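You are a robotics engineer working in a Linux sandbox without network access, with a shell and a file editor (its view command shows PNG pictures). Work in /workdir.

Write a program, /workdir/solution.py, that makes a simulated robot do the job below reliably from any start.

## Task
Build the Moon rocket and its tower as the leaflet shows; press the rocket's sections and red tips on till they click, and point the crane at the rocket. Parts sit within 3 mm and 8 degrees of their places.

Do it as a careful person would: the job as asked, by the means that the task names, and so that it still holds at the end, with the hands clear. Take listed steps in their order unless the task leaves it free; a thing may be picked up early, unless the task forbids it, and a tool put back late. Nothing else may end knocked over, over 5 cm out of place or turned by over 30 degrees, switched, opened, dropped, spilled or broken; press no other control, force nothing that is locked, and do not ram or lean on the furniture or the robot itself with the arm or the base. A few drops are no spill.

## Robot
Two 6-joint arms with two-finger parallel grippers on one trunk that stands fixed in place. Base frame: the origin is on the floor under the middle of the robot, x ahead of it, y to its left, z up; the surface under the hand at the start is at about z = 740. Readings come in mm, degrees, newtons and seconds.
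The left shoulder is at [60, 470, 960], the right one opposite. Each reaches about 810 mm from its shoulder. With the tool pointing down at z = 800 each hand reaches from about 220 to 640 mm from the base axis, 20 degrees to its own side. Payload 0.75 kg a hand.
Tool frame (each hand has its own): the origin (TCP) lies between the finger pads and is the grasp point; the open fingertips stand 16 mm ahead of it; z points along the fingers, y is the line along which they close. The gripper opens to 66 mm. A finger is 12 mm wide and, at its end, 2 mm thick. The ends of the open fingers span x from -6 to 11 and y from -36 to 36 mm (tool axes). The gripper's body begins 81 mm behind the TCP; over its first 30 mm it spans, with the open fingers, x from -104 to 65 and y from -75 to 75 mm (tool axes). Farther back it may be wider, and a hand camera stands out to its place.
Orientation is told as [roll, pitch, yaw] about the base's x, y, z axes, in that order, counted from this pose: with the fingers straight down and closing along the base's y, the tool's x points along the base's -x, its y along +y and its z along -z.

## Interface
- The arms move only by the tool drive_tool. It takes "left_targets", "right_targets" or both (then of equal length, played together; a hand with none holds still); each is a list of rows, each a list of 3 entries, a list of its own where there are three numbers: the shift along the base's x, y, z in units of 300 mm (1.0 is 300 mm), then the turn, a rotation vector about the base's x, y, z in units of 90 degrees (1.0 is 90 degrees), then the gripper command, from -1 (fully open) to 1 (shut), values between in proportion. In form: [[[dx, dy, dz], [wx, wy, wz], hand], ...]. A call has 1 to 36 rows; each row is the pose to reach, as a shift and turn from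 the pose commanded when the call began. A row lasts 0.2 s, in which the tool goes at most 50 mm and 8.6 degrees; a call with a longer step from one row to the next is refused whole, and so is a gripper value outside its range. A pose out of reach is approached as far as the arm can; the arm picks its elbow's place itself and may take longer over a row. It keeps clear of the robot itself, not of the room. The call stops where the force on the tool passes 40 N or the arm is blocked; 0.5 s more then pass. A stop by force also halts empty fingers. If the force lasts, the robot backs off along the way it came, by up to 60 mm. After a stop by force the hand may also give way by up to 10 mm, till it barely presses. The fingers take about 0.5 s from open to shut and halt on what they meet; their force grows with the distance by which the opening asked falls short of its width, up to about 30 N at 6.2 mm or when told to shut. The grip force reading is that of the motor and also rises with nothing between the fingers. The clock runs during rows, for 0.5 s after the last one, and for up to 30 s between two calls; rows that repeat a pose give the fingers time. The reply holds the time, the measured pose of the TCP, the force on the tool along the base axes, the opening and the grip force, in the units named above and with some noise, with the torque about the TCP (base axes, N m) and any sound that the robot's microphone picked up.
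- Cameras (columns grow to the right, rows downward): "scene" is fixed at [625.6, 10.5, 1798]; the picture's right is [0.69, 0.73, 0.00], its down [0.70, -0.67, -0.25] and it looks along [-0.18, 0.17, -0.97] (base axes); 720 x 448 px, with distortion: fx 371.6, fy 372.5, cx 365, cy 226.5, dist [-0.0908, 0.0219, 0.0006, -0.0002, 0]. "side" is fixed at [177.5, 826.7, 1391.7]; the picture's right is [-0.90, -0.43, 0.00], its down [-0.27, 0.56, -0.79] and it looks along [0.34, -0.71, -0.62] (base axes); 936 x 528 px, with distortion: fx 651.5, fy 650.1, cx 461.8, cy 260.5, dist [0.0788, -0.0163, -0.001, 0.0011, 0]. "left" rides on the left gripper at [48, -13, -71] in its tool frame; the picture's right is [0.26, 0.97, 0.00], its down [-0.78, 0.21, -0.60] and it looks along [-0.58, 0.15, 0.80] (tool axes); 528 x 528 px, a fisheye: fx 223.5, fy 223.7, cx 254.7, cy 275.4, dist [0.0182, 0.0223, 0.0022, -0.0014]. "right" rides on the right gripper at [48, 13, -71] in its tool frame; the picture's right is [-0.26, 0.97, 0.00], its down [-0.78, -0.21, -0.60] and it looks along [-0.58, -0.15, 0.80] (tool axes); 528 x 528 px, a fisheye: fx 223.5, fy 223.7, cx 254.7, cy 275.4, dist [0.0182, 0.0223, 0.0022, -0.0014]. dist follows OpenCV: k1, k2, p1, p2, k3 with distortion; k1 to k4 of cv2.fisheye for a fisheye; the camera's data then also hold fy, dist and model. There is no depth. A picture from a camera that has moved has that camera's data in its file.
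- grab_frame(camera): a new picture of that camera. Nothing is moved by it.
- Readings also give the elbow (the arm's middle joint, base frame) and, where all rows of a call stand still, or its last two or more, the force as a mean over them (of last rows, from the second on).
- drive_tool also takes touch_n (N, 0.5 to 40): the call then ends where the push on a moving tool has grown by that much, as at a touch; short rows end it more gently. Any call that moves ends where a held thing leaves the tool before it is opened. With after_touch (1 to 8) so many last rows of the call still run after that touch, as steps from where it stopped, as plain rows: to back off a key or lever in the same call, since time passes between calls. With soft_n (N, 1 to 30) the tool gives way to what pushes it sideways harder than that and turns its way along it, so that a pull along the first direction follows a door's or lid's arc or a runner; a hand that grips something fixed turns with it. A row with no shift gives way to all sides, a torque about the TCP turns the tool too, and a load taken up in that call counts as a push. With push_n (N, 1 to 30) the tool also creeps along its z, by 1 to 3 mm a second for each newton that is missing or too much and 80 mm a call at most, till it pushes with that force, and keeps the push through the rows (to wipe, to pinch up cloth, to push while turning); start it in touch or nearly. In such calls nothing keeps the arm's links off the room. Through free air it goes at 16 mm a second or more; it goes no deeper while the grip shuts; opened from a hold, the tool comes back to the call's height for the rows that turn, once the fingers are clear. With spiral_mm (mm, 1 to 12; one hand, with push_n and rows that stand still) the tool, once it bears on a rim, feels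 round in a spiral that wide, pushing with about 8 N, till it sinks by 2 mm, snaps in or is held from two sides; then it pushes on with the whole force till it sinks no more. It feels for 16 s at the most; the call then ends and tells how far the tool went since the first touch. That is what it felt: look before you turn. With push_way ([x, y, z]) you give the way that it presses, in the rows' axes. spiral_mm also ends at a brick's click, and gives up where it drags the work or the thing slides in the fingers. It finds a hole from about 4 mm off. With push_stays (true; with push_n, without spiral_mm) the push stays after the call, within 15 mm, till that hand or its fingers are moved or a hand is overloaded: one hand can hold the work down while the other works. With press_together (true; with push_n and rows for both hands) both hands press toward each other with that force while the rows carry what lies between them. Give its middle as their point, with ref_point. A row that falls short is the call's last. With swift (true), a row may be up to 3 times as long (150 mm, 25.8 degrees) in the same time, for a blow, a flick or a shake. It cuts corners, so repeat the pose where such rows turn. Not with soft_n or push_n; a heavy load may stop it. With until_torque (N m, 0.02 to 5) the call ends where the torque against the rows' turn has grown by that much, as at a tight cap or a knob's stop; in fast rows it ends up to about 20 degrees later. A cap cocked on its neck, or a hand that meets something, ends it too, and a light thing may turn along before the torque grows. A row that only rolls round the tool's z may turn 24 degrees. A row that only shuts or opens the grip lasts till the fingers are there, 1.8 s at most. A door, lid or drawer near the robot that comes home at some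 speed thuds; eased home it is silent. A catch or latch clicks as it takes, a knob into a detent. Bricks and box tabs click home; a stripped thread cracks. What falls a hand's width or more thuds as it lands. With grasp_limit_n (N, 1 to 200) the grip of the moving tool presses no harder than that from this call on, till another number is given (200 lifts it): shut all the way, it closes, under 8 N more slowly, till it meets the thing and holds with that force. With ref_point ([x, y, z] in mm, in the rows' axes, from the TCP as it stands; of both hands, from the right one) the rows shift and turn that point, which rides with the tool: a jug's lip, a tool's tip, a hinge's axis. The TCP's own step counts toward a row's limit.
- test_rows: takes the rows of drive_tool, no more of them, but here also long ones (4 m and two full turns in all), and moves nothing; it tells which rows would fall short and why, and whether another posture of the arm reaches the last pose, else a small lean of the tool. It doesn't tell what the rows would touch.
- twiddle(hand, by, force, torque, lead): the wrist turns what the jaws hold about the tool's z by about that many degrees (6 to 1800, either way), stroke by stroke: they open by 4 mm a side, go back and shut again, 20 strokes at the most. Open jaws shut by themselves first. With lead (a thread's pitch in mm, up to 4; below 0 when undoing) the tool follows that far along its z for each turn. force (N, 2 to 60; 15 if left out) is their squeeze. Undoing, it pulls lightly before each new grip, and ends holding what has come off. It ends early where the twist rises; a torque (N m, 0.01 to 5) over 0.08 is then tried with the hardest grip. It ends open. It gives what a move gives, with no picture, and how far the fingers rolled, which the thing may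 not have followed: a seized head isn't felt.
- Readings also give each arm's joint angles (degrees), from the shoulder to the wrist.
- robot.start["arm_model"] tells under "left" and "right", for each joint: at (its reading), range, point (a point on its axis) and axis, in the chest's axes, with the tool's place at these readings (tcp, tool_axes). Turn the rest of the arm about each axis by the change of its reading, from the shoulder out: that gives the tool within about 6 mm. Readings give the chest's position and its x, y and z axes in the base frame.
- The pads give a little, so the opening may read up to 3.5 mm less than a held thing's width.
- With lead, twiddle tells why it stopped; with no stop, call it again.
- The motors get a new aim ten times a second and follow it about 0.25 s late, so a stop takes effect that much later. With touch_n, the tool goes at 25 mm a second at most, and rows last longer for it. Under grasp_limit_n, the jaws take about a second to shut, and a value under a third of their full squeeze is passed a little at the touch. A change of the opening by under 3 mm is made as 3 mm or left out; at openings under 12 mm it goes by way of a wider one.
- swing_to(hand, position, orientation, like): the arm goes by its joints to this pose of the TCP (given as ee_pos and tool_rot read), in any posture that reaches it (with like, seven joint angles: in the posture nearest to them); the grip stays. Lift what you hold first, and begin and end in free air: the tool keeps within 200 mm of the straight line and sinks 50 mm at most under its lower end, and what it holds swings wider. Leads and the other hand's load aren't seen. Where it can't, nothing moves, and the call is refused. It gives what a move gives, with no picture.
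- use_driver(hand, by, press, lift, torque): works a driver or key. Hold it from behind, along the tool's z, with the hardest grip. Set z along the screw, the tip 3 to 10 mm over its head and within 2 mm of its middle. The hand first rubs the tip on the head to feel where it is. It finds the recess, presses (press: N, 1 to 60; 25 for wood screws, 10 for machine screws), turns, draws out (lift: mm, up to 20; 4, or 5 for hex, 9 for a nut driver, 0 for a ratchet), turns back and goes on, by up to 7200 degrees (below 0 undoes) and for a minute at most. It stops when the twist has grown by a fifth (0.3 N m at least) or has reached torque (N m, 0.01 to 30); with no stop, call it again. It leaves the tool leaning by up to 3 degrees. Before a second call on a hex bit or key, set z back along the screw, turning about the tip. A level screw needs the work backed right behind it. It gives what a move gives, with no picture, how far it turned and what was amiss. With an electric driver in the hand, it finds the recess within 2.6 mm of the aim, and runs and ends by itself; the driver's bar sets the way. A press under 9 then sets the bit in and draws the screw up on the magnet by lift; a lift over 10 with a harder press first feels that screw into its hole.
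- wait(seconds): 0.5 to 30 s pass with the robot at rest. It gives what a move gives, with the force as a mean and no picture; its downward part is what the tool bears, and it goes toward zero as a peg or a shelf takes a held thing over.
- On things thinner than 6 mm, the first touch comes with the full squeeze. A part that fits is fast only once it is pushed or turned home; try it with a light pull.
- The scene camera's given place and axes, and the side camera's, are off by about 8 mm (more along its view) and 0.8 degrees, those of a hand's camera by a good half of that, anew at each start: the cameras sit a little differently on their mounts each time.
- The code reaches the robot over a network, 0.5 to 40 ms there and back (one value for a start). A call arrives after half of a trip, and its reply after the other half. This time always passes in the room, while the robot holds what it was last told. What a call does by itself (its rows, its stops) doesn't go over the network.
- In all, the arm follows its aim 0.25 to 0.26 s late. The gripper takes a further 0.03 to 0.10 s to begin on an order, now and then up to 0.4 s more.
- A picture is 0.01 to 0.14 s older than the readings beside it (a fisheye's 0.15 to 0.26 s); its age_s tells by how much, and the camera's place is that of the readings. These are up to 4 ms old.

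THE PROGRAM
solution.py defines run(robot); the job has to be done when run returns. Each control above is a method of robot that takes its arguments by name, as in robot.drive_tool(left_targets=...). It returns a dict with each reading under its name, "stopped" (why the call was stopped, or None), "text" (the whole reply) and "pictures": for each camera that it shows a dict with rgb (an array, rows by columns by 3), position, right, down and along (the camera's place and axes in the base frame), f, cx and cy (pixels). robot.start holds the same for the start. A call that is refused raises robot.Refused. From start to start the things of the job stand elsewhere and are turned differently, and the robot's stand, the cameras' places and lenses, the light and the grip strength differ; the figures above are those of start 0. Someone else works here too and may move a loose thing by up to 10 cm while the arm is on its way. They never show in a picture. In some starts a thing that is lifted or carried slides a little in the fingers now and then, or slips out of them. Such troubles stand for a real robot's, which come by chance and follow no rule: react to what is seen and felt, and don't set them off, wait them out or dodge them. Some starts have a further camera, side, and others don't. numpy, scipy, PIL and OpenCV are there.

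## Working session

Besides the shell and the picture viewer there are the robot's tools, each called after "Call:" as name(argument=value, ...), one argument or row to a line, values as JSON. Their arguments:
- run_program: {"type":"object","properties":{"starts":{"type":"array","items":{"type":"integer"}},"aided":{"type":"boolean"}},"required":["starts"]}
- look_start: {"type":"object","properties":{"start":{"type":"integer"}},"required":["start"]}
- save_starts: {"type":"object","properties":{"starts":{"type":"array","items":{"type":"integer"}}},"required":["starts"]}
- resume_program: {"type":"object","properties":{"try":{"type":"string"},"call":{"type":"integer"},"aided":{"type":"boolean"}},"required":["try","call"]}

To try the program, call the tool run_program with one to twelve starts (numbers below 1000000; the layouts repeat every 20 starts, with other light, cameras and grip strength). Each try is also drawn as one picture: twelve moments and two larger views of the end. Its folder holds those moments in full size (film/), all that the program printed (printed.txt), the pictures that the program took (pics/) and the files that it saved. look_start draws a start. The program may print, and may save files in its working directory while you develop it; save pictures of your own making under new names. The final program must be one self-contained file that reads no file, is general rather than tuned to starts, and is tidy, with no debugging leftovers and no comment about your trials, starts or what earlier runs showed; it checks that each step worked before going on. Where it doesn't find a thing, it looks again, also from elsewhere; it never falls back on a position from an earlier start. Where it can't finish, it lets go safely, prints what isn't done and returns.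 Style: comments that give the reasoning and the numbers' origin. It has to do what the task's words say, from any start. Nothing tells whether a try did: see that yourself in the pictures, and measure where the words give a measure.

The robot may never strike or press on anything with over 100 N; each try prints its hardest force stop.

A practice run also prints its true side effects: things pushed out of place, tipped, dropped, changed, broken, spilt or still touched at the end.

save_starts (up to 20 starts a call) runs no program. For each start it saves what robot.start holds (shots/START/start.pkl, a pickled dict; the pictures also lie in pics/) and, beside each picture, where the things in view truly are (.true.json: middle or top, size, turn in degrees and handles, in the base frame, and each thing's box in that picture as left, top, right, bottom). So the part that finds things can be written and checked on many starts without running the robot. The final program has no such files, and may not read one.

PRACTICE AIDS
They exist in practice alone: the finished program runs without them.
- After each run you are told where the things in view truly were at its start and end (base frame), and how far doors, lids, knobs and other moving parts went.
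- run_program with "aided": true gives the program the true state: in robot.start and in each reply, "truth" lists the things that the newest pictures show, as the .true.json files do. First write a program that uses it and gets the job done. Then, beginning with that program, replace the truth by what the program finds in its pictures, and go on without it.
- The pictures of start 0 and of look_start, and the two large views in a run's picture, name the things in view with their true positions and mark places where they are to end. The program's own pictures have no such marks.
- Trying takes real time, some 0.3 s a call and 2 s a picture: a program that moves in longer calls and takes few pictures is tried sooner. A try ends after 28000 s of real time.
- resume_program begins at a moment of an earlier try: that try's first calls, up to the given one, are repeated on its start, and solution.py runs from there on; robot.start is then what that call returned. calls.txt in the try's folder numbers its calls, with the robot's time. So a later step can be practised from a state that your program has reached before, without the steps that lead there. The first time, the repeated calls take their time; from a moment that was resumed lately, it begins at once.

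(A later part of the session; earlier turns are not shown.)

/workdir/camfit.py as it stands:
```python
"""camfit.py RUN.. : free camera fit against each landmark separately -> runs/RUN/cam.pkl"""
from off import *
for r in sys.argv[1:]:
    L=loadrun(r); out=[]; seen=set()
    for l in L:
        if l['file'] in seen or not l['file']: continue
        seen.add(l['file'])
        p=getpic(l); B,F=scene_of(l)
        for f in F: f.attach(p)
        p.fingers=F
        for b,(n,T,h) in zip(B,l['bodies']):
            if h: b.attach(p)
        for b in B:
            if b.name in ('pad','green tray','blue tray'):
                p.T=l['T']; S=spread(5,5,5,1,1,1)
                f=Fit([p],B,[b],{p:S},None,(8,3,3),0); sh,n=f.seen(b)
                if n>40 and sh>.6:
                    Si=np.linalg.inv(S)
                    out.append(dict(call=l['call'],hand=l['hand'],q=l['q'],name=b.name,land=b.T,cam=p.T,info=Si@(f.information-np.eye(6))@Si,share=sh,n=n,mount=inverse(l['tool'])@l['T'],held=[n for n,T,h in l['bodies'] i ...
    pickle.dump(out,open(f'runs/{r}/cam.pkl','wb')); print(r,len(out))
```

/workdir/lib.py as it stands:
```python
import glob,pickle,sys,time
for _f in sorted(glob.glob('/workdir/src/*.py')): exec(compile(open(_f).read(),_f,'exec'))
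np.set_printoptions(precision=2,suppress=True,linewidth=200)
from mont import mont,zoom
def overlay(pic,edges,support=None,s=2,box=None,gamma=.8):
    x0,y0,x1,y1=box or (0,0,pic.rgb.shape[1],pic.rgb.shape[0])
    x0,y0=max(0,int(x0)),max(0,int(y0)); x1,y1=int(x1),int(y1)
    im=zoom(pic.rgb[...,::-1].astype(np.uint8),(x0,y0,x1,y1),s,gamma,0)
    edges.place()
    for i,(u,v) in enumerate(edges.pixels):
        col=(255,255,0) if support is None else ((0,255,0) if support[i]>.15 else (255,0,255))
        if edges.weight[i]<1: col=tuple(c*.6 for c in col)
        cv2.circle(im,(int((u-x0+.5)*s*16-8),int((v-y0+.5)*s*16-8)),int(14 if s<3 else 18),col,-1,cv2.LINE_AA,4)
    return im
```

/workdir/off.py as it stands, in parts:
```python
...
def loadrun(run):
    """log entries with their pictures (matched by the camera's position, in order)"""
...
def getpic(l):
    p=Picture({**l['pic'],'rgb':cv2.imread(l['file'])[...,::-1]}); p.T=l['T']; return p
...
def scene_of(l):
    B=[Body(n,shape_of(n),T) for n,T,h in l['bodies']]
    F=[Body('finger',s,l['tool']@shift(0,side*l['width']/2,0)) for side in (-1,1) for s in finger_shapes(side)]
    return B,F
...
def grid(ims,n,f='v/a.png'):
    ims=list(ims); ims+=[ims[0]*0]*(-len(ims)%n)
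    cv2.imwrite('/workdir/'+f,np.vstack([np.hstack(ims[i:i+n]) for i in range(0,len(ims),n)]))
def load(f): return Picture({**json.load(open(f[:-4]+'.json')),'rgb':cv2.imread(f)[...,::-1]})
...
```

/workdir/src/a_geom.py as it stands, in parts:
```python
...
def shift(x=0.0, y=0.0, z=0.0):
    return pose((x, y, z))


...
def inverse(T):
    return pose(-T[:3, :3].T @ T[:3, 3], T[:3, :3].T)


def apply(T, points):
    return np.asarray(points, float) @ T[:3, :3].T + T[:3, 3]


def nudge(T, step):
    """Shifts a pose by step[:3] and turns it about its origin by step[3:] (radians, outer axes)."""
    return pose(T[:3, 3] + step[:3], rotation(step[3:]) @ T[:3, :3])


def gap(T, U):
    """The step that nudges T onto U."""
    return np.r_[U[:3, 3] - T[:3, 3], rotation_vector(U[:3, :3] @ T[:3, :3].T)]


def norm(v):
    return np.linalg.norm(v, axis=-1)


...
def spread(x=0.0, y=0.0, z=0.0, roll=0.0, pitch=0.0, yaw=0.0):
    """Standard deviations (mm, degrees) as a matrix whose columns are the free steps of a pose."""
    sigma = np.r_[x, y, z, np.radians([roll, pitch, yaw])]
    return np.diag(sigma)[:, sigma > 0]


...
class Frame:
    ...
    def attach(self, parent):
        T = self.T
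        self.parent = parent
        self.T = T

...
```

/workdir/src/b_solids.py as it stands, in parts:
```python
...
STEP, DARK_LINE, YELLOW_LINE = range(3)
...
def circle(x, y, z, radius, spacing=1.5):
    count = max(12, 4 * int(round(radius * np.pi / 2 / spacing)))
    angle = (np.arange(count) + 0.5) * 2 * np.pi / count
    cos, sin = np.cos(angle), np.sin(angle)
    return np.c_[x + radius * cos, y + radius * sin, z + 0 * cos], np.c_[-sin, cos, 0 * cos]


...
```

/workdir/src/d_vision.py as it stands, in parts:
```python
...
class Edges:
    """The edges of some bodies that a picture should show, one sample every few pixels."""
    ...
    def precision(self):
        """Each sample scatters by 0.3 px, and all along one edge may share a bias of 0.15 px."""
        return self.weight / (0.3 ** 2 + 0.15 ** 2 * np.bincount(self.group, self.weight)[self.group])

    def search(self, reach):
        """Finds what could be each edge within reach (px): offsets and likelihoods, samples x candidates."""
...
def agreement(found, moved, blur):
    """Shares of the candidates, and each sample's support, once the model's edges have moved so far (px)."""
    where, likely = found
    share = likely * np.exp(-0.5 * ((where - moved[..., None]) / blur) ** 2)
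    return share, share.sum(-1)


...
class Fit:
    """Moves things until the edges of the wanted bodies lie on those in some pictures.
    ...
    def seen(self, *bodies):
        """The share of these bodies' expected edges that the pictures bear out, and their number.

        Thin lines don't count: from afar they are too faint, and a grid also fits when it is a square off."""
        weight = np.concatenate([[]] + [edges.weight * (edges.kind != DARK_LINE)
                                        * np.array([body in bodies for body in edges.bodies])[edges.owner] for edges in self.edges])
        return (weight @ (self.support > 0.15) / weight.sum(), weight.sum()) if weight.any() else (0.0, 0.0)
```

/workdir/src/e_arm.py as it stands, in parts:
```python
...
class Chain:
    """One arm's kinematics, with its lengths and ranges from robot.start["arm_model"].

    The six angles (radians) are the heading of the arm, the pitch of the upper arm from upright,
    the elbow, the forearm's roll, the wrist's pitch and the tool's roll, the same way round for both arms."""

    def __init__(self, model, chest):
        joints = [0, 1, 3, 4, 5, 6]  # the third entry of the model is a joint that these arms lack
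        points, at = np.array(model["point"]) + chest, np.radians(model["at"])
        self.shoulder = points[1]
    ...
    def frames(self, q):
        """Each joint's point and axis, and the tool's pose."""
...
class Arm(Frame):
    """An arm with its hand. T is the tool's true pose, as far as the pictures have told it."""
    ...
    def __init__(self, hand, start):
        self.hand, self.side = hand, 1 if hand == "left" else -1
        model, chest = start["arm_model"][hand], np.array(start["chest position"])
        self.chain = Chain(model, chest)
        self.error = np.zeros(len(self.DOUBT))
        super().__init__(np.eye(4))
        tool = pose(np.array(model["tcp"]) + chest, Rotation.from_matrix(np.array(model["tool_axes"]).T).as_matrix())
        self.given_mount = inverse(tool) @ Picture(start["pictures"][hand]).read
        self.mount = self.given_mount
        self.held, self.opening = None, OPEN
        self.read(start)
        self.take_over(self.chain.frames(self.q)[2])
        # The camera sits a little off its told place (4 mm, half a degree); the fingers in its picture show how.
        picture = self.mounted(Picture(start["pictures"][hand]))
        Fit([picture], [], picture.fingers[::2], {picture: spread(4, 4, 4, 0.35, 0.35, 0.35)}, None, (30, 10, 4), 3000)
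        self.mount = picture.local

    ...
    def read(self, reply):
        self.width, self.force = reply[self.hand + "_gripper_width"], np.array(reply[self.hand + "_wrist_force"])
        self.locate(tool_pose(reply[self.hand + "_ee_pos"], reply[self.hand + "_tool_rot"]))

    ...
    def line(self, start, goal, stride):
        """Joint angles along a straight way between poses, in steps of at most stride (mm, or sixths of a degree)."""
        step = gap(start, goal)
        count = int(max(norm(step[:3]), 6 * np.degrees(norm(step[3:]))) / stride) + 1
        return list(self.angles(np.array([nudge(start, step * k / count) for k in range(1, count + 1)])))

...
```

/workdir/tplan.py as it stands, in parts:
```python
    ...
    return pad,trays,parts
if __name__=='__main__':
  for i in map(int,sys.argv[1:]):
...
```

View /workdir/v/a.png

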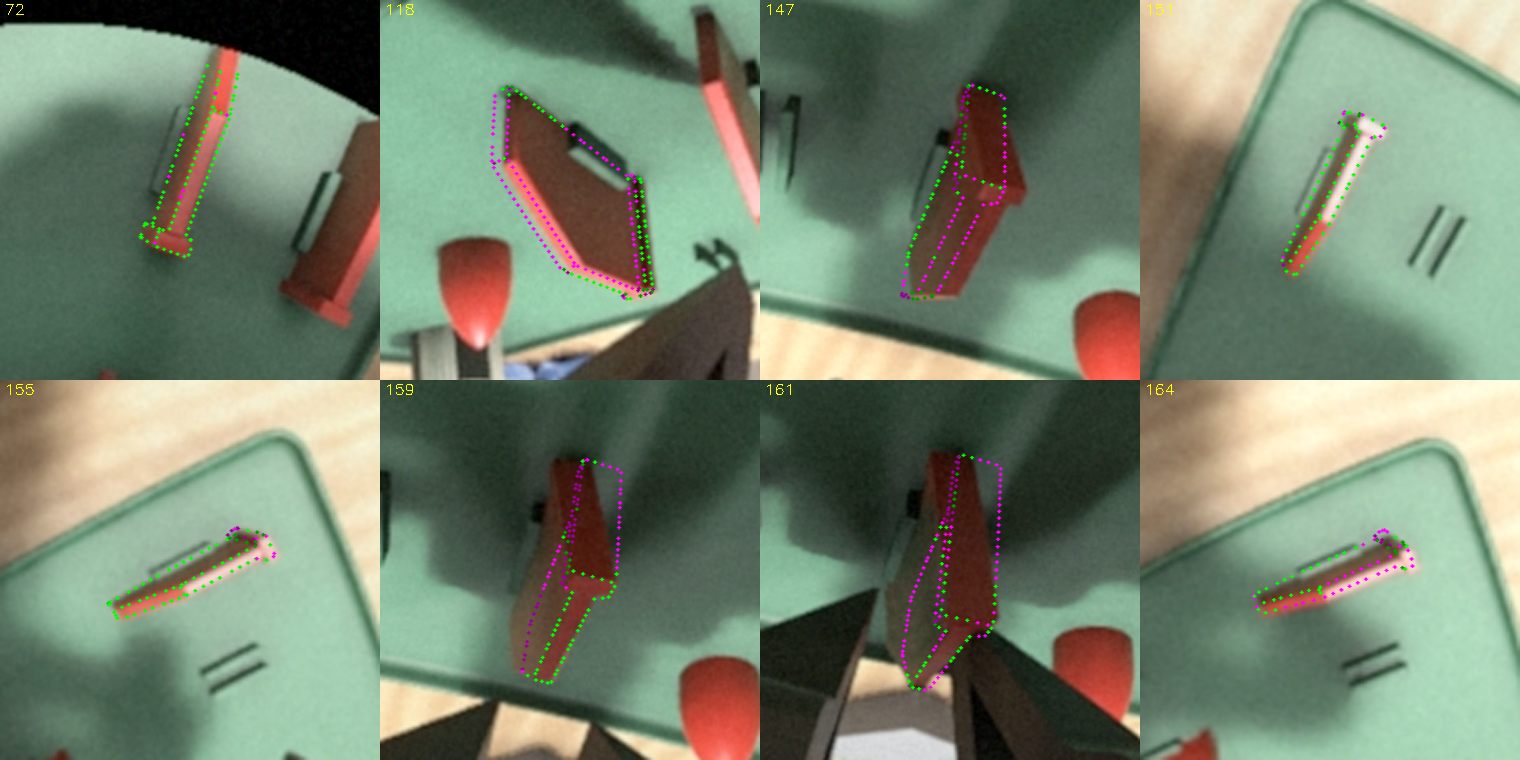

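```bash
cd /workdir && export OMP_NUM_THREADS=1
cat > armfit.py <<'E'
"""fits arm error models to free camera poses"""
from off import *
import re
st=pickle.load(open('shots/0/start.pkl','rb'))
CH={h:Chain(st['arm_model'][h],np.array(st['chest position'])) for h in('left','right')}
def grav(ch,q):
    """gravity torque (Nm) about each joint from rough masses"""
    P,A,T=ch.frames(q); R=T[:3,:3]
    masses=[(1,(P[1]+P[2])/2,.8),(2,P[2]*.65+P[3]*.35,.32),(3,P[2]*.2+P[3]*.8,.41),(4,P[3]+R[:,2]*45,.115),(5,P[3]+R[:,2]*100-R[:,0]*12,.55)]
    return np.array([sum(np.cross(c-P[j],(0,0,-9.81*m))@A[j] for k,c,m in masses if k>=j)/1000 for j in range(6)])
def data(r,hand):
    C=[c for c in pickle.load(open(f'runs/{r}/cam.pkl','rb')) if c['hand']==hand]
    D=[d for d in pickle.load(open(f'runs/{r}/drv.pkl','rb')) if d['hand']==hand]
    txt=open(f'runs/{r}/log.txt').read()
    grips=[int(m) for m in re.findall(r'^ *(\d+) +\d+   grip 0 -> \d\.\d',txt,re.M)]
    for c in C:
        d=[d for d in D if d['call']<=c['call']][-1]; c['slack']=d['slack']/Arm.PLAY; c['tau']=grav(CH[hand],c['q'])
        c['key']=c['name']+(str(sum(g<c['call'] for g in grips)) if c['name'].startswith('green') else '')
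    return C
def fit(C,hand,feats,verbose=False,extra=1.):
    """linear model: cam_true(pad frame) = FK(q+dq) ; returns residual per picture"""
    ch=CH[hand]; keys=sorted({c['key'] for c in C}); ref={k:next(c['land'] for c in C[::-1] if c['key']==k) for k in keys}
    F=np.array([feats(c) for c in C])  # n x 6 x nf
    nf=F.shape[2]; n=6*nf+6+6+3*len(keys)
    sig=np.r_[np.tile(np.radians(3),6*nf),4,4,4,np.radians([.5,.5,.5]),2,2,2,np.radians([.7,.7,.7]),np.tile([8,8,.03],len(keys))]
    x=np.zeros(n); W=[]
    for c in C:
        cov=np.linalg.inv(c['info']+np.diag(1/np.r_[30,30,30,.2,.2,.2]**2))+np.diag(np.r_[.3,.3,.3,np.radians([.08,.08,.08])]**2)*extra
        W.append(np.linalg.cholesky(np.linalg.inv(cov)).T)
    w=np.ones(len(C))
    for it in range(6):
        A=[];b=[];R=[]
        for c,f,Wc in zip(C,F,W):
            dq=(x[:6*nf].reshape(6,nf)*f).sum(1); base,tool=x[6*nf:6*nf+6],x[6*nf+6:6*nf+12]; k=6*nf+12+3*keys.index(c['key']); l=x[k:k+3]
            P,Ax,T=ch.frames(c['q']+dq); B=shift(*ch.shoulder)@nudge(np.eye(4),base)@shift(*-ch.shoulder); cam=B@T@c['mount']@nudge(np.eye(4),tool)
            land=nudge(ref[c['key']],np.r_[l[:2],0,0,0,l[2]]); M=land@inverse(c['land']); obs=M@c['cam']
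            r=gap(cam,obs); J=np.zeros((6,n)); Jq=np.c_[np.cross(Ax,cam[:3,3]-P),Ax].T
            J[:,:6*nf]=(Jq[:,:,None]*f).reshape(6,-1); J[:,6*nf:6*nf+6]=np.eye(6); J[:3,6*nf+3:6*nf+6]=np.cross(np.eye(3),cam[:3,3]-ch.shoulder).T
            J[:,6*nf+6:6*nf+12]=np.kron(np.eye(2),cam[:3,:3]); J[0,k]=J[1,k+1]=J[5,k+2]=-1; J[:3,k+2]=-np.cross((0,0,1),obs[:3,3]-land[:3,3])
            A.append(Wc@J); b.append(Wc@r); R.append(np.linalg.lstsq(Jq,r,rcond=None)[0])
        chi=np.array([v@v for v in b]); w=1/np.sqrt(1+chi/25) if it>1 else w
        AA=np.vstack([a*k for a,k in zip(A,w)]+[np.diag(1/sig)]); bb=np.concatenate([v*k for v,k in zip(b,w)]+[-x/sig]); x+=np.linalg.lstsq(AA,bb,rcond=None)[0]
    sd=np.sqrt(np.diag(np.linalg.inv(AA.T@AA)))
    print('  chi2 median %.1f mean %.1f n %d'%(np.median(chi),np.mean(np.minimum(chi,200)),len(C)))
    if verbose:
        for k in range(nf): print('   f%d'%k,np.degrees(x[:6*nf].reshape(6,nf)[:,k]),'+-',np.degrees(sd[:6*nf].reshape(6,nf)[:,k]))
        print('   base',x[6*nf:6*nf+3],np.degrees(x[6*nf+3:6*nf+6]),'cam',x[6*nf+6:6*nf+9],np.degrees(x[6*nf+9:6*nf+12]))
    return chi,np.degrees(R)
one=np.ones(6)
if __name__=='__main__':
  for r in sys.argv[1:]:
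    C=data(r,'left'); print(r,'tau range',np.min([c['tau'] for c in C],0),np.max([c['tau'] for c in C],0))
    fit(C,'left',lambda c:np.c_[one])
    fit(C,'left',lambda c:np.c_[one,c['tau']],True)
    fit(C,'left',lambda c:np.c_[one,c['slack']])
    fit(C,'left',lambda c:np.c_[one,c['tau'],c['slack'],np.tanh(c['tau']/.01)*[0,0,0,1,0,1]],True)
    fit(C,'left',lambda c:np.c_[one,c['tau'],c['slack'],np.tanh(c['tau']/.01)*[0,0,0,1,0,1],c['q']],True)
E
python armfit.py 015_start21 015_start22 015_start25
```

```text
015_start21 tau range [ 0.    2.83  1.4  -0.44 -0.42 -0.01] [0.   8.55 3.42 0.15 0.18 0.  ]
  chi2 median 8.2 mean 17.2 n 299
  chi2 median 8.1 mean 17.1 n 299
   f0 [-1.02  0.05  0.09 -0.46 -0.47  2.6 ] +- [0.61 0.14 0.08 0.02 0.04 0.65]
   f1 [-0.    0.01 -0.02  0.19 -0.09 -0.29] +- [3.   0.01 0.02 0.17 0.15 2.81]
   base [ 1.34  0.23 -2.66] [-0.22 -0.17 -0.03] cam [ 0.01  0.1  -1.06] [-0.15 -0.06 -0.  ]
  chi2 median 7.7 mean 16.9 n 299
  chi2 median 7.6 mean 16.9 n 299
   f0 [-0.98  0.11  0.06 -0.46 -0.46  2.6 ] +- [0.61 0.14 0.08 0.03 0.04 0.65]
   f1 [ 0.    0.   -0.01  0.09  0.02  0.  ] +- [3.   0.01 0.02 0.19 0.15 3.  ]
   f2 [-0.   -0.01 -0.01  0.    0.02 -0.01] +- [0.   0.   0.01 0.01 0.01 0.01]
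   f3 [-0.    0.   -0.    0.03 -0.   -0.01] +- [3.   3.   3.   0.01 3.   0.09]
   base [ 1.19  0.13 -2.67] [-0.22 -0.19 -0.03] cam [ 0.02  0.15 -1.05] [-0.17 -0.07  0.02]
  chi2 median 7.7 mean 16.7 n 299
   f0 [-0.88  0.32  0.64 -0.46 -0.51  2.62] +- [0.61 0.17 0.19 0.03 0.07 0.65]
   f1 [ 0.   -0.07 -0.03 -0.41 -0.02  0.02] +- [3.   0.02 0.03 0.31 0.17 3.  ]
   f2 [-0.   -0.01 -0.01  0.    0.01 -0.01] +- [0.   0.   0.01 0.01 0.01 0.01]
   f3 [-0.   -0.    0.    0.04 -0.   -0.01] +- [3.   3.   3.   0.01 3.   0.09]
   f4 [-0.    0.12 -0.21 -0.21 -0.08  0.01] +- [0.04 0.08 0.05 0.08 0.06 0.01]
   base [ 0.98 -0.47 -2.03] [-0.16 -0.15 -0.02] cam [ 0.02 -0.15 -0.72] [-0.16 -0.09  0.02]
015_start22 tau range [ 0.    2.63  1.03 -0.19 -0.39 -0.  ] [0.   7.84 3.37 0.16 0.19 0.  ]
  chi2 median 12.3 mean 33.0 n 204
  chi2 median 11.5 mean 31.9 n 204
   f0 [ 0.15  1.34 -0.   -0.03  0.38 -0.01] +- [0.61 0.12 0.07 0.02 0.03 0.63]
   f1 [ 0.   -0.04 -0.05 -0.52  0.41 -1.07] +- [3.   0.01 0.01 0.18 0.12 2.91]
   base [ 1.82 -0.35  0.75] [-0.46 -0.49  0.  ] cam [ 0.24  0.2  -1.46] [-0.26  0.16 -0.38]
  chi2 median 12.4 mean 32.7 n 204
  chi2 median 11.4 mean 31.7 n 204
   f0 [ 0.12  1.32  0.02 -0.02  0.38  0.04] +- [0.61 0.12 0.07 0.02 0.03 0.63]
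   f1 [-0.   -0.04 -0.06 -0.18  0.42  0.01] +- [3.   0.01 0.01 0.26 0.12 3.  ]
   f2 [-0.01 -0.01 -0.   -0.01 -0.   -0.03] +- [0.01 0.01 0.01 0.01 0.01 0.01]
   f3 [-0.    0.    0.   -0.03  0.   -0.12] +- [3.   3.   3.   0.02 3.   0.14]
   base [ 1.9  -0.29  0.82] [-0.45 -0.48  0.  ] cam [ 0.18  0.12 -1.4 ] [-0.26  0.19 -0.44]
  chi2 median 11.6 mean 30.8 n 204
   f0 [ 0.09  1.89 -0.03 -0.    0.26 -0.13] +- [0.61 0.15 0.14 0.02 0.05 0.64]
   f1 [-0.   -0.23  0.07  0.38  0.08 -0.01] +- [3.   0.03 0.03 0.32 0.13 3.  ]
   f2 [-0.01 -0.01  0.   -0.01 -0.   -0.02] +- [0.01 0.01 0.01 0.01 0.01 0.01]
   f3 [ 0.   -0.   -0.   -0.03 -0.   -0.3 ] +- [3.   3.   3.   0.02 3.   0.17]
   f4 [-0.06  0.84 -0.09  0.14  0.02 -0.03] +- [0.04 0.14 0.04 0.04 0.06 0.02]
   base [ 1.83 -0.45  1.11] [-0.36 -0.37  0.  ] cam [ 0.3   0.24 -1.38] [-0.29  0.06 -0.28]
015_start25 tau range [ 0.    3.7   1.91 -0.18 -0.18 -0.  ] [0.   8.26 3.41 0.22 0.31 0.  ]
  chi2 median 20.2 mean 44.1 n 137
  chi2 median 18.8 mean 44.2 n 137
   f0 [-0.21  0.71 -0.35  2.05  1.84 -0.76] +- [0.62 0.21 0.16 0.05 0.05 0.65]
   f1 [-0.   -0.01 -0.07 -0.33 -0.11  1.07] +- [3.   0.01 0.04 0.24 0.17 2.95]
   base [ 0.02 -1.22  2.58] [ 0.03  0.06 -0.01] cam [ 0.64 -0.88 -0.91] [-0.05 -0.05 -0.04]
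  chi2 median 20.4 mean 43.5 n 137
  chi2 median 20.7 mean 42.8 n 137
   f0 [-0.44  0.65 -0.22  2.1   1.76 -0.76] +- [0.62 0.21 0.16 0.05 0.06 0.65]
   f1 [ 0.    0.   -0.05  0.29 -0.46  0.02] +- [3.   0.01 0.04 0.38 0.19 3.  ]
   f2 [-0.02 -0.03  0.    0.03 -0.04  0.03] +- [0.01 0.01 0.01 0.02 0.02 0.02]
   f3 [-0.    0.    0.   -0.16  0.    0.3 ] +- [3.   3.   3.   0.03 3.   0.18]
   base [ 1.12 -0.74  1.59] [-0.1  -0.03 -0.01] cam [ 0.89 -0.37 -1.96] [ 0.07  0.07 -0.11]
  chi2 median 21.3 mean 42.1 n 137
   f0 [-0.39  1.67 -0.69  2.03  1.95 -0.86] +- [0.62 0.34 0.27 0.07 0.11 0.65]
   f1 [-0.   -0.25  0.26 -1.62 -1.49  0.02] +- [3.   0.07 0.09 0.56 0.26 3.  ]
   f2 [-0.02 -0.01 -0.    0.03 -0.05  0.01] +- [0.01 0.01 0.01 0.02 0.02 0.02]
   f3 [ 0.   -0.    0.   -0.15 -0.    0.02] +- [3.   3.   3.   0.03 3.   0.21]
   f4 [-0.02  1.01 -0.08 -0.17 -0.49  0.22] +- [0.08 0.29 0.07 0.11 0.12 0.05]
   base [ 1.13 -1.14  2.69] [-0.1  -0.01 -0.01] cam [ 0.87 -0.44 -2.39] [0.17 0.12 0.03]
```

```bash
cd /workdir && export OMP_NUM_THREADS=1 && python - <<'E'
from armfit import *
for r in ('015_start21','015_start22','015_start25'):
    C=data(r,'left'); print(r)
    for nm in ('pad','green','blue'):
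        D=[c for c in C if c['name'].startswith(nm)]
        print(nm,end=''); chi,R=fit(D,'left',lambda c:np.c_[one],nm=='pad')
        if nm=='pad':
            print(' '.join('%d:%.0f'%(c['call'],x) for c,x in zip(D,chi) if x>12))
            fit(D,'left',lambda c:np.c_[one,c['tau'],c['slack'],np.tanh(c['tau']/.01)*[0,0,0,1,0,1]],True)
E
```

```text
015_start21
pad  chi2 median 1.7 mean 6.5 n 106
   f0 [-1.28 -0.25  0.19 -0.55 -0.78  2.62] +- [0.88 0.1  0.07 0.03 0.04 0.65]
   base [ 0.92 -1.72  0.58] [ 0.24  0.05 -0.04] cam [ 0.25 -0.77 -0.68] [-0.23 -0.21  0.16]
57:75 61:19 88:38 156:18 158:16 216:12 218:18 237:36 263:12 270:53 290:17 292:30 413:25 484:115
  chi2 median 1.6 mean 6.3 n 106
   f0 [-1.28  0.12  0.02 -0.58 -0.81  2.72] +- [0.88 0.19 0.12 0.04 0.06 0.65]
   f1 [-0.   -0.03  0.03 -0.1  -0.18  0.  ] +- [3.   0.01 0.03 0.29 0.24 3.  ]
   f2 [ 0.   -0.   -0.01 -0.   -0.   -0.01] +- [0.   0.   0.01 0.01 0.01 0.01]
   f3 [-0.   -0.   -0.    0.01 -0.    0.  ] +- [3.   3.   3.   0.02 3.   0.12]
   base [ 0.9  -1.65  0.81] [ 0.21  0.   -0.04] cam [ 0.18 -0.5  -1.07] [-0.23 -0.18  0.12]
green  chi2 median 10.5 mean 18.4 n 117
blue  chi2 median 4.9 mean 16.3 n 76
015_start22
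pad  chi2 median 5.7 mean 10.4 n 82
   f0 [ 0.57  0.38  0.32 -0.01  0.2  -0.02] +- [0.84 0.08 0.05 0.03 0.04 0.65]
   base [-0.18 -0.86  2.07] [-0.16 -0.18  0.02] cam [ 0.25 -0.61 -0.51] [-0.31  0.18 -0.33]
62:13 64:17 66:13 87:15 208:14 210:17 213:20 217:12 234:35 283:64 285:36 287:76 291:53 309:15 313:13 315:15 321:15 325:12 327:37 333:21 339:21 345:19 351:19 353:13
  chi2 median 5.5 mean 10.0 n 82
   f0 [ 0.45  0.87  0.14 -0.02  0.2   0.08] +- [0.85 0.16 0.11 0.03 0.04 0.65]
   f1 [-0.   -0.03 -0.02 -0.04  0.08  0.  ] +- [3.   0.01 0.02 0.33 0.16 3.  ]
   f2 [-0.01 -0.01 -0.    0.   -0.01  0.  ] +- [0.01 0.01 0.01 0.01 0.02 0.02]
   f3 [ 0.    0.   -0.    0.   -0.   -0.33] +- [3.   3.   3.   0.02 3.   0.18]
   base [-0.09 -0.57  2.71] [-0.22 -0.25  0.01] cam [ 0.12 -0.64 -0.61] [-0.32  0.21 -0.36]
green  chi2 median 19.5 mean 52.3 n 93
blue  chi2 median 4.5 mean 14.6 n 29
015_start25
pad  chi2 median 12.7 mean 20.5 n 62
   f0 [-0.67  0.19  0.36  1.84  1.31 -0.66] +- [0.83 0.14 0.1  0.04 0.05 0.65]
   base [0.58 0.08 7.74] [ 0.49 -0.   -0.02] cam [ 0.1  -1.15  0.18] [-0.31  0.01 -0.09]
22:42 24:44 26:49 28:42 30:13 32:13 45:55 47:48 56:55 70:25 84:13 86:14 94:15 113:23 147:109 157:32 159:18 161:33 172:79 174:16 187:14 189:34 191:17 202:46 204:35 206:36 217:20 219:49 221:13 232:34 236:12 244:20 246:23
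  chi2 median 10.1 mean 19.0 n 62
   f0 [-0.55  0.44 -0.34  1.94  1.22 -0.67] +- [0.83 0.27 0.22 0.09 0.1  0.65]
   f1 [ 0.   -0.02  0.17 -0.81 -0.93  0.04] +- [3.   0.01 0.06 0.57 0.25 3.  ]
   f2 [ 0.01 -0.03  0.01  0.03 -0.04 -0.03] +- [0.01 0.01 0.02 0.03 0.02 0.03]
   f3 [-0.    0.    0.    0.08 -0.   -0.17] +- [3.   3.   3.   0.04 3.   0.28]
   base [0.23 0.19 7.12] [ 0.57  0.12 -0.02] cam [ 0.04  0.44 -0.74] [-0.2  -0.12 -0.02]
green  chi2 median 20.1 mean 45.7 n 60
blue  chi2 median 5.1 mean 11.6 n 15
```

```bash
cd /workdir && export OMP_NUM_THREADS=1 && cat > corr.py <<'E'
"""corr.py RUN.. : edge correspondences on landmarks -> runs/RUN/corr.pkl"""
from off import *
import re
for r in sys.argv[1:]:
    L=loadrun(r); out=[]; seen=set(); last=None
    txt=open(f'runs/{r}/log.txt').read()
    grips=[int(m) for m in re.findall(r'^ *(\d+) +\d+   grip 0 -> \d\.\d',txt,re.M)]
    for l in L:
        if l['file'] in seen or not l['file']: continue
        if any(norm(np.degrees(o['q']-l['q']))<4 for o in out): continue
        seen.add(l['file'])
        p=getpic(l); B,F=scene_of(l)
        for f in F: f.attach(p)
        p.fingers=F
        for b,(n,T,h) in zip(B,l['bodies']):
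            if h: b.attach(p)
        for b in B:
            if b.name in ('pad','green tray','blue tray'):
                p.T=l['T']; S=spread(2,2,2,.5,.5,.5)
                f=Fit([p],B,[b],{p:S},None,(8,3),0); sh,n=f.seen(b)
                if n>30 and sh>.6:
                    E=Edges(p,B,[b],4.0); found=E.search(4); share,sup=agreement(found,np.zeros(len(E.owner)),1.5)
                    k=share.argmax(1); off=found[0][np.arange(len(k)),k]; ok=(share.max(1)>.25)&(share.max(1)>.7*sup)&(E.weight==1)
                    if ok.sum()>10: out.append(dict(call=l['call'],hand=l['hand'],q=l['q'],pic=l['pic'],name=b.name,land=b.T,key=b.name+(str(sum(g<l['call'] for g in grips)) if b.name[0]=='g' else ''),mount=inverse(l['tool'])@l['T'],local=E.local[ok],kind=E.kind[ok],px=(E.pixels+off[:,None]*E.normal)[ok],normal=E.normal[ok],w=E.precision()[ok],group=E.group[ok]))
    pickle.dump(out,open(f'runs/{r}/corr.pkl','wb')); print(r,len(out),sum(len(o['w']) for o in out))
E
(python corr.py 015_start21 & python corr.py 015_start22 015_start25; wait)
cat > ba.py <<'E'
from armfit import *
def proj(P,T,d,lens):
    x,y,z=((P-T[:3,3])@T[:3,:3]).T; k=d['dist']; r=np.hypot(x,y); a=np.arctan2(r,z); a2=a*a
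    s=a*(1+a2*(k[0]+lens[4]+a2*(k[1]+a2*(k[2]+a2*k[3]))))/r
    return np.c_[d['f']*(1+lens[0]+lens[1])*x*s+d['cx']+lens[2],d['fy']*(1+lens[0]-lens[1])*y*s+d['cy']+lens[3]]
def deform(o,s):
    P=o['local'].copy()
    if o['name']=='pad':
        top=P[:,2]>20; out=(o['kind']==STEP)&((abs(P[:,0])>113)|(abs(P[:,1])>74))
        P[top,2]+=s[0]
        for m,a in((out&top,s[1:3]),(out&~top,s[3:5])):
            P[m,:2]+=np.sign(P[m,:2])*a*(abs(P[m,:2])>(113,74))
        g=o['kind']==DARK_LINE; P[g,:2]*=1+s[5:7]/(100,75)
    else:
        top=P[:,2]>6; k=7 if o['name'][0]=='g' else 12
        P[top,2]+=s[k]
        for m,a in((top,s[k+1:k+3]),(~top,s[k+3:k+5])):
            P[m,:2]+=np.sign(P[m,:2])*a*(abs(P[m,:2])>(134,104))
    return P
def ba(r,hand,free,pr=True):
    C=[c for c in pickle.load(open(f'runs/{r}/corr.pkl','rb')) if c['hand']==hand]; ch=CH[hand]
    keys=sorted({c['key'] for c in C}); ref={k:next(c['land'] for c in C[::-1] if c['key']==k) for k in keys}
    for c in C: c['tau']=grav(ch,c['q'])
    G=dict(joint=np.radians([3]*6),base=np.r_[4,4,4],tilt=np.radians([.5,.5]),cam=np.r_[2,2,2,np.radians([.7]*3)],lens=np.r_[.01,.005,2,2,.01],shape=np.full(17,2.),land=np.tile([8,8,.03],len(keys)),grav=np.radians([.3]*4),link=np.r_[2,2],gain=np.full(6,.01),twist=np.radians([.5]*4))
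    names=[n for n in G if n in ('joint','base','cam','land')+free]; ends=np.cumsum([0]+[len(G[n]) for n in names])
    def un(x): return {**{n:0*G[n] for n in G},**{n:x[a:b]*G[n] for n,a,b in zip(names,ends,ends[1:])}}
    U,Fo=ch.upper,ch.fore
    def res(x):
        v=un(x); R=[]; ch.upper,ch.fore=U+v['link'][0],Fo+v['link'][1]
        for c in C:
            T=ch.frames(c['q']*(1+v['gain'])+v['joint']+c['tau']*np.r_[0,v['grav'],0])[2]
            cam=shift(*ch.shoulder)@nudge(np.eye(4),np.r_[v['base'],v['tilt'],0])@shift(*-ch.shoulder)@T@c['mount']@nudge(np.eye(4),v['cam'])
            k=3*keys.index(c['key']); l=v['land'][k:k+3]; land=nudge(ref[c['key']],np.r_[l[:2],0,0,0,l[2]])
            R.append(((proj(apply(land,deform(c,v['shape'])),cam,c['pic'],v['lens'])-c['px'])*c['normal']).sum(1))
        ch.upper,ch.fore=U,Fo
        return np.concatenate(R)
    W=np.sqrt(np.concatenate([c['w'] for c in C])); x=np.zeros(ends[-1])
    for it in range(7):
        r0=res(x)
        if it<4: J=np.array([(res(x+1e-3*e)-r0)/1e-3 for e in np.eye(len(x))]).T
        w=W/np.sqrt(1+(r0/(.6 if it>1 else 30))**2); H=(J*w[:,None]).T@(J*w[:,None])+np.eye(len(x)); x=x-np.linalg.solve(H,(J*w[:,None]).T@(r0*w)+x)
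    r0=res(x); v=un(x); sd=un(np.sqrt(np.diag(np.linalg.inv(H)))); nm=np.concatenate([[c['name'][0]]*len(c['w']) for c in C])
    print(r,hand,free,'median|r|',*['%s %.3f'%(n,np.median(abs(r0[nm==n]))) for n in 'pgb' if (nm==n).any()])
    if pr:
        for n in names:
            k=dict(joint=57.3,tilt=57.3,grav=57.3,gain=100,cam=np.r_[1,1,1,57.3,57.3,57.3],lens=np.r_[100,100,1,1,100]).get(n,1)
            if n not in('land',): print('    ',n,v[n]*k,'+-',sd[n]*k if n in('lens','link','gain','grav') else '')
    return C,r0,v
if __name__=='__main__':
  for r in sys.argv[1:]:
    ba(r,'left',(),False); ba(r,'left',('shape',),False); ba(r,'left',('shape','lens'),False);  ba(r,'left',('shape','lens','tilt','grav','link','gain'))
E
(python ba.py 015_start21 > o1 & python ba.py 015_start22 015_start25 > o2; wait; cat o1 o2)
```

```text
015_start21 174 33013
015_start22 131 22057
015_start25 66 13707
015_start21 left () median|r| p 0.223 g 0.658 b 0.252
015_start21 left ('shape',) median|r| p 0.220 g 0.478 b 0.169
015_start21 left ('shape', 'lens') median|r| p 0.222 g 0.457 b 0.169
015_start21 left ('shape', 'lens', 'tilt', 'grav', 'link', 'gain') median|r| p 0.212 g 0.416 b 0.174
     joint [-1.24 -0.33 -0.45 -0.52 -0.65  2.74] +- 
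     base [ 2.86  0.46 -0.3 ] +- 
     tilt [0.12 0.02] +- 
     cam [-0.29 -0.21 -0.41 -0.37 -0.38 -0.05] +- 
     lens [-0.2   0.03 -1.65  0.96 -0.1 ] +- [0.04 0.01 0.14 0.14 0.02]
     shape [-0.66  0.22  0.03  0.38  0.32  0.03  0.02  1.88 -0.28 -0.42  1.36  1.24  0.2  -0.45  1.3   1.47 -0.  ] +- 
     grav [ 0.03  0.01 -0.21 -0.35] +- [0.01 0.01 0.1  0.07]
     link [-0.74 -0.95] +- [0.23 0.19]
     gain [ 0.17  0.22  0.49 -0.02  0.04  0.05] +- [0.05 0.07 0.07 0.05 0.04 0.01]
015_start22 left () median|r| p 0.285 g 0.772 b 0.260
015_start22 left ('shape',) median|r| p 0.302 g 0.404 b 0.175
015_start22 left ('shape', 'lens') median|r| p 0.289 g 0.386 b 0.175
015_start22 left ('shape', 'lens', 'tilt', 'grav', 'link', 'gain') median|r| p 0.271 g 0.365 b 0.175
     joint [ 0.09  0.37  1.13 -0.04  0.27 -0.33] +- 
     base [ 3.52 -1.49 -0.59] +- 
     tilt [-0.03 -0.14] +- 
     cam [ 0.91 -0.55  0.13 -0.37 -0.07 -0.18] +- 
     lens [-0.2   0.   -0.06  0.21 -0.05] +- [0.05 0.01 0.14 0.18 0.03]
     shape [-0.62  0.62 -0.   -0.12  0.2   0.13  0.1   1.43 -0.66 -0.84  0.61  1.62  2.51 -1.47 -1.22  0.68 -1.41] +- 
     grav [-0.1  -0.07  0.06  0.11] +- [0.01 0.02 0.08 0.05]
     link [ 0.58 -0.97] +- [0.29 0.29]
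     gain [ 0.22  0.55 -0.31  0.15 -0.13  0.02] +- [0.06 0.11 0.09 0.03 0.05 0.01]
015_start25 left () median|r| p 0.458 g 0.618 b 0.216
015_start25 left ('shape',) median|r| p 0.453 g 0.558 b 0.193
015_start25 left ('shape', 'lens') median|r| p 0.420 g 0.579 b 0.202
015_start25 left ('shape', 'lens', 'tilt', 'grav', 'link', 'gain') median|r| p 0.363 g 0.552 b 0.277
     joint [-0.67 -1.88  0.22  2.12  1.69 -1.03] +- 
     base [  2.02  -1.66 -11.88] +- 
     tilt [0.08 0.1 ] +- 
     cam [ 0.88  6.97 -5.45 -0.35  0.22 -0.02] +- 
     lens [ 0.05 -0.1   0.71  2.67  0.37] +- [0.09 0.03 0.34 0.39 0.05]
     shape [-1.61  0.14  0.45 -0.43 -0.35  0.12 -0.49  0.79 -1.06 -1.99 -0.52 -0.48 -1.23 -0.87  1.37 -0.11  0.14] +- 
     grav [ 0.09  0.15 -0.85 -0.21] +- [0.04 0.04 0.17 0.13]
     link [-2.    1.41] +- [0.69 0.69]
     gain [-0.13  0.64  0.08 -0.02  0.46 -0.26] +- [0.14 0.22 0.23 0.1  0.15 0.04]
```

```bash
cd /workdir && export OMP_NUM_THREADS=1 && python - <<'E'
from ba import *
for r in ('015_start25','015_start22'):
  C,r0,v=ba(r,'left',(),True)
  k=0
  for c in C:
    x=r0[k:k+len(c['w'])]; k+=len(x); c['r']=x
  print(' '.join('%d%s:%.2f'%(c['call'],c['name'][0],np.median(abs(c['r']))) for c in C if c['name'][0]=='p'))
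  if r[-1]=='5':
    L=loadrun(r); ims=[]
    for call in (22,30,45):
        l=at(L,call); im=cv2.resize((getpic(l).rgb[...,::-1]*.8).astype(np.uint8),None,fx=1,fy=1)
        for c in C:
            if c['call']==l['call']:
                for p,n,x in zip(c['px'],c['normal'],c['r']):
                    cv2.line(im,tuple((p*16).astype(int)),tuple(((p+n*x*10)*16).astype(int)),(0,0,255) if abs(x)>.6 else (0,255,255),1,cv2.LINE_AA,4)
        ims.append(im)
    grid(ims,3)
E
```

```text
015_start25 left () median|r| p 0.458 g 0.618 b 0.216
     joint [-0.49  0.2  -0.33  2.02  2.1  -0.74] +- 
     base [ 0.93 -0.42 -6.45] +- 
     cam [ 1.09  4.35 -4.11 -0.04 -0.01 -0.2 ] +- 
22p:0.61 24p:0.44 26p:0.35 28p:0.50 30p:0.58 32p:0.41 45p:0.30 84p:0.38 113p:0.63 147p:0.63 149p:0.62 151p:0.60 153p:0.59 155p:0.48 159p:0.67 161p:0.62
015_start22 left () median|r| p 0.285 g 0.772 b 0.260
     joint [ 0.05 -0.17  0.66 -0.03  0.21 -0.35] +- 
     base [ 3.18 -1.19  1.72] +- 
     cam [ 1.21 -0.74  0.21 -0.28 -0.1  -0.24] +- 
22p:0.24 24p:0.27 26p:0.24 28p:0.48 30p:0.51 32p:0.30 46p:0.21 62p:0.43 64p:0.49 66p:0.43 71p:0.23 73p:0.37 85p:0.53 87p:0.61 89p:0.38 95p:0.28 110p:0.35 112p:0.33 114p:0.38 119p:0.25 121p:0.20 162p:0.32 164p:0.23 187p:0.23 206p:0.25 208p:0.30 210p:0.23 215p:0.31 228p:0.29 230p:0.26 232p:0.22 234p:0.37 240p:0.29 267p:0.43 269p:0.30 283p:0.61 285p:0.56 287p:0.46 293p:0.33
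```

View /workdir/v/a.png

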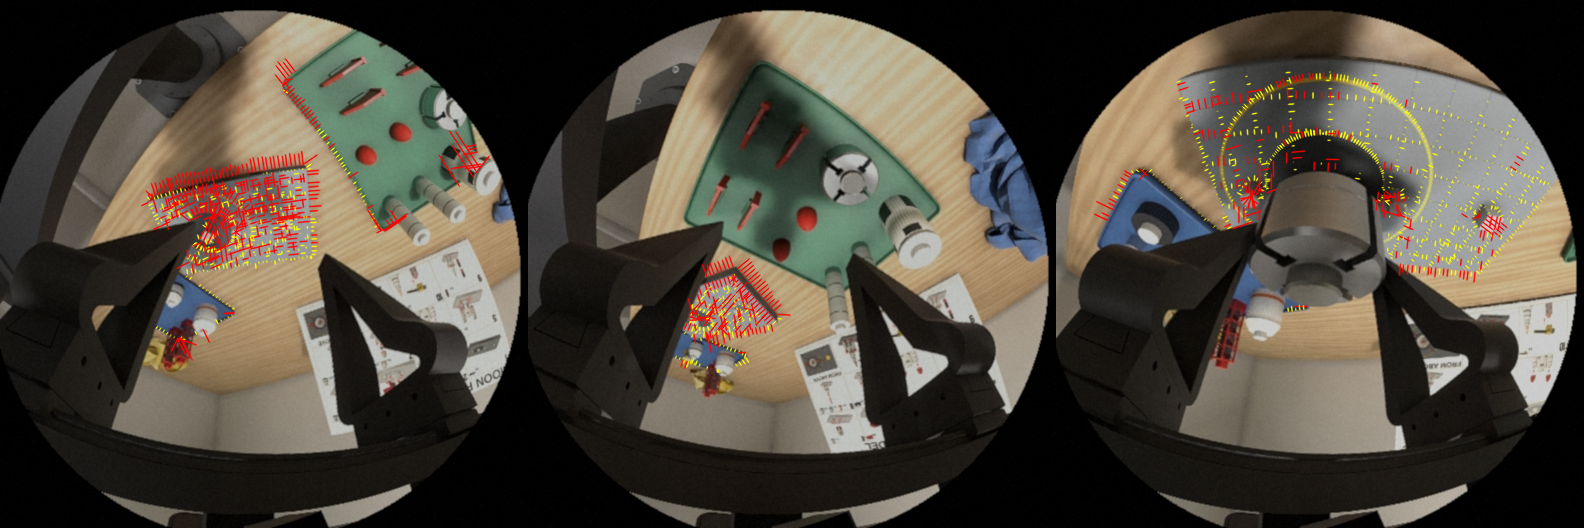

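```bash
cd /workdir && export OMP_NUM_THREADS=1
cat > fric.py <<'E'
from armfit import *
def moves(r):
    D=pickle.load(open(f'runs/{r}/drv.pkl','rb'))
    for d in D:
        d['tau']=grav(CH[d['hand']],d['q']); d['e']=np.degrees(d['cmd']-d['q']); d['dq']=np.degrees(d['q']-d['q0']); d['dc']=np.degrees(d['cmd']-d['c0'])
        P=np.vstack([d['q0'],d['path']]); d['last']=np.degrees(P[-1]-P[max(0,len(P)-3)]); d['want']=np.degrees(P[-1]-d['q0']); d['miss']=np.degrees(d['q']-P[-1]); d['run']=r
    return [d for d in D if d['free'] and not d['stop']]
def scatter(ims,X,Y,Cc,title,xr,yr,w=380,h=260):
    im=np.full((h,w,3),255,np.uint8); f=lambda x,y:(int((x-xr[0])/(xr[1]-xr[0])*w),int(h-(y-yr[0])/(yr[1]-yr[0])*h))
    for y in np.arange(-3,3,.5): cv2.line(im,f(xr[0],y),f(xr[1],y),(200,200,200) if y else (0,0,0))
    cv2.line(im,f(0,yr[0]),f(0,yr[1]),(0,0,0))
    for x,y,c in zip(X,Y,Cc): cv2.circle(im,f(np.clip(x,*xr),y),2,c,-1)
    cv2.putText(im,title+' x%s y%s'%(xr,yr),(3,12),0,.4,(0,0,0)); cv2.rectangle(im,(0,0),(w-1,h-1),(0,0,0)); ims.append(im)
if __name__=='__main__':
  D=[d for r in sys.argv[1:] for d in moves(r) if d['hand']=='left']; ims=[]; col={r:c for r,c in zip(sys.argv[1:],((255,0,0),(0,160,0),(0,0,255)))}
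  for j in range(6): scatter(ims,[d['last'][j] for d in D],[d['e'][j] for d in D],[col[d['run']] for d in D],'e%d vs last'%j,(-3,3),(-2.2,1.2) if j in(1,2) else (-1,1))
  for j,xr in ((1,(2,9)),(2,(1,4)),(4,(-.5,.5)),(3,(-.5,.5)),(0,(2,9)),(5,(-.02,.02))):
    scatter(ims,[d['tau'][j or 1] for d in D],[d['e'][j] for d in D],[(255,0,0) if d['last'][j]>.3 else (0,0,255) if d['last'][j]<-.3 else (180,180,180) for d in D],'e%d vs tau'%j,xr,(-2.2,1.2) if j in(1,2) else (-1,1))
  grid(ims,3)
E
python fric.py 015_start21 015_start22 015_start25
```

```text
(no output)
```

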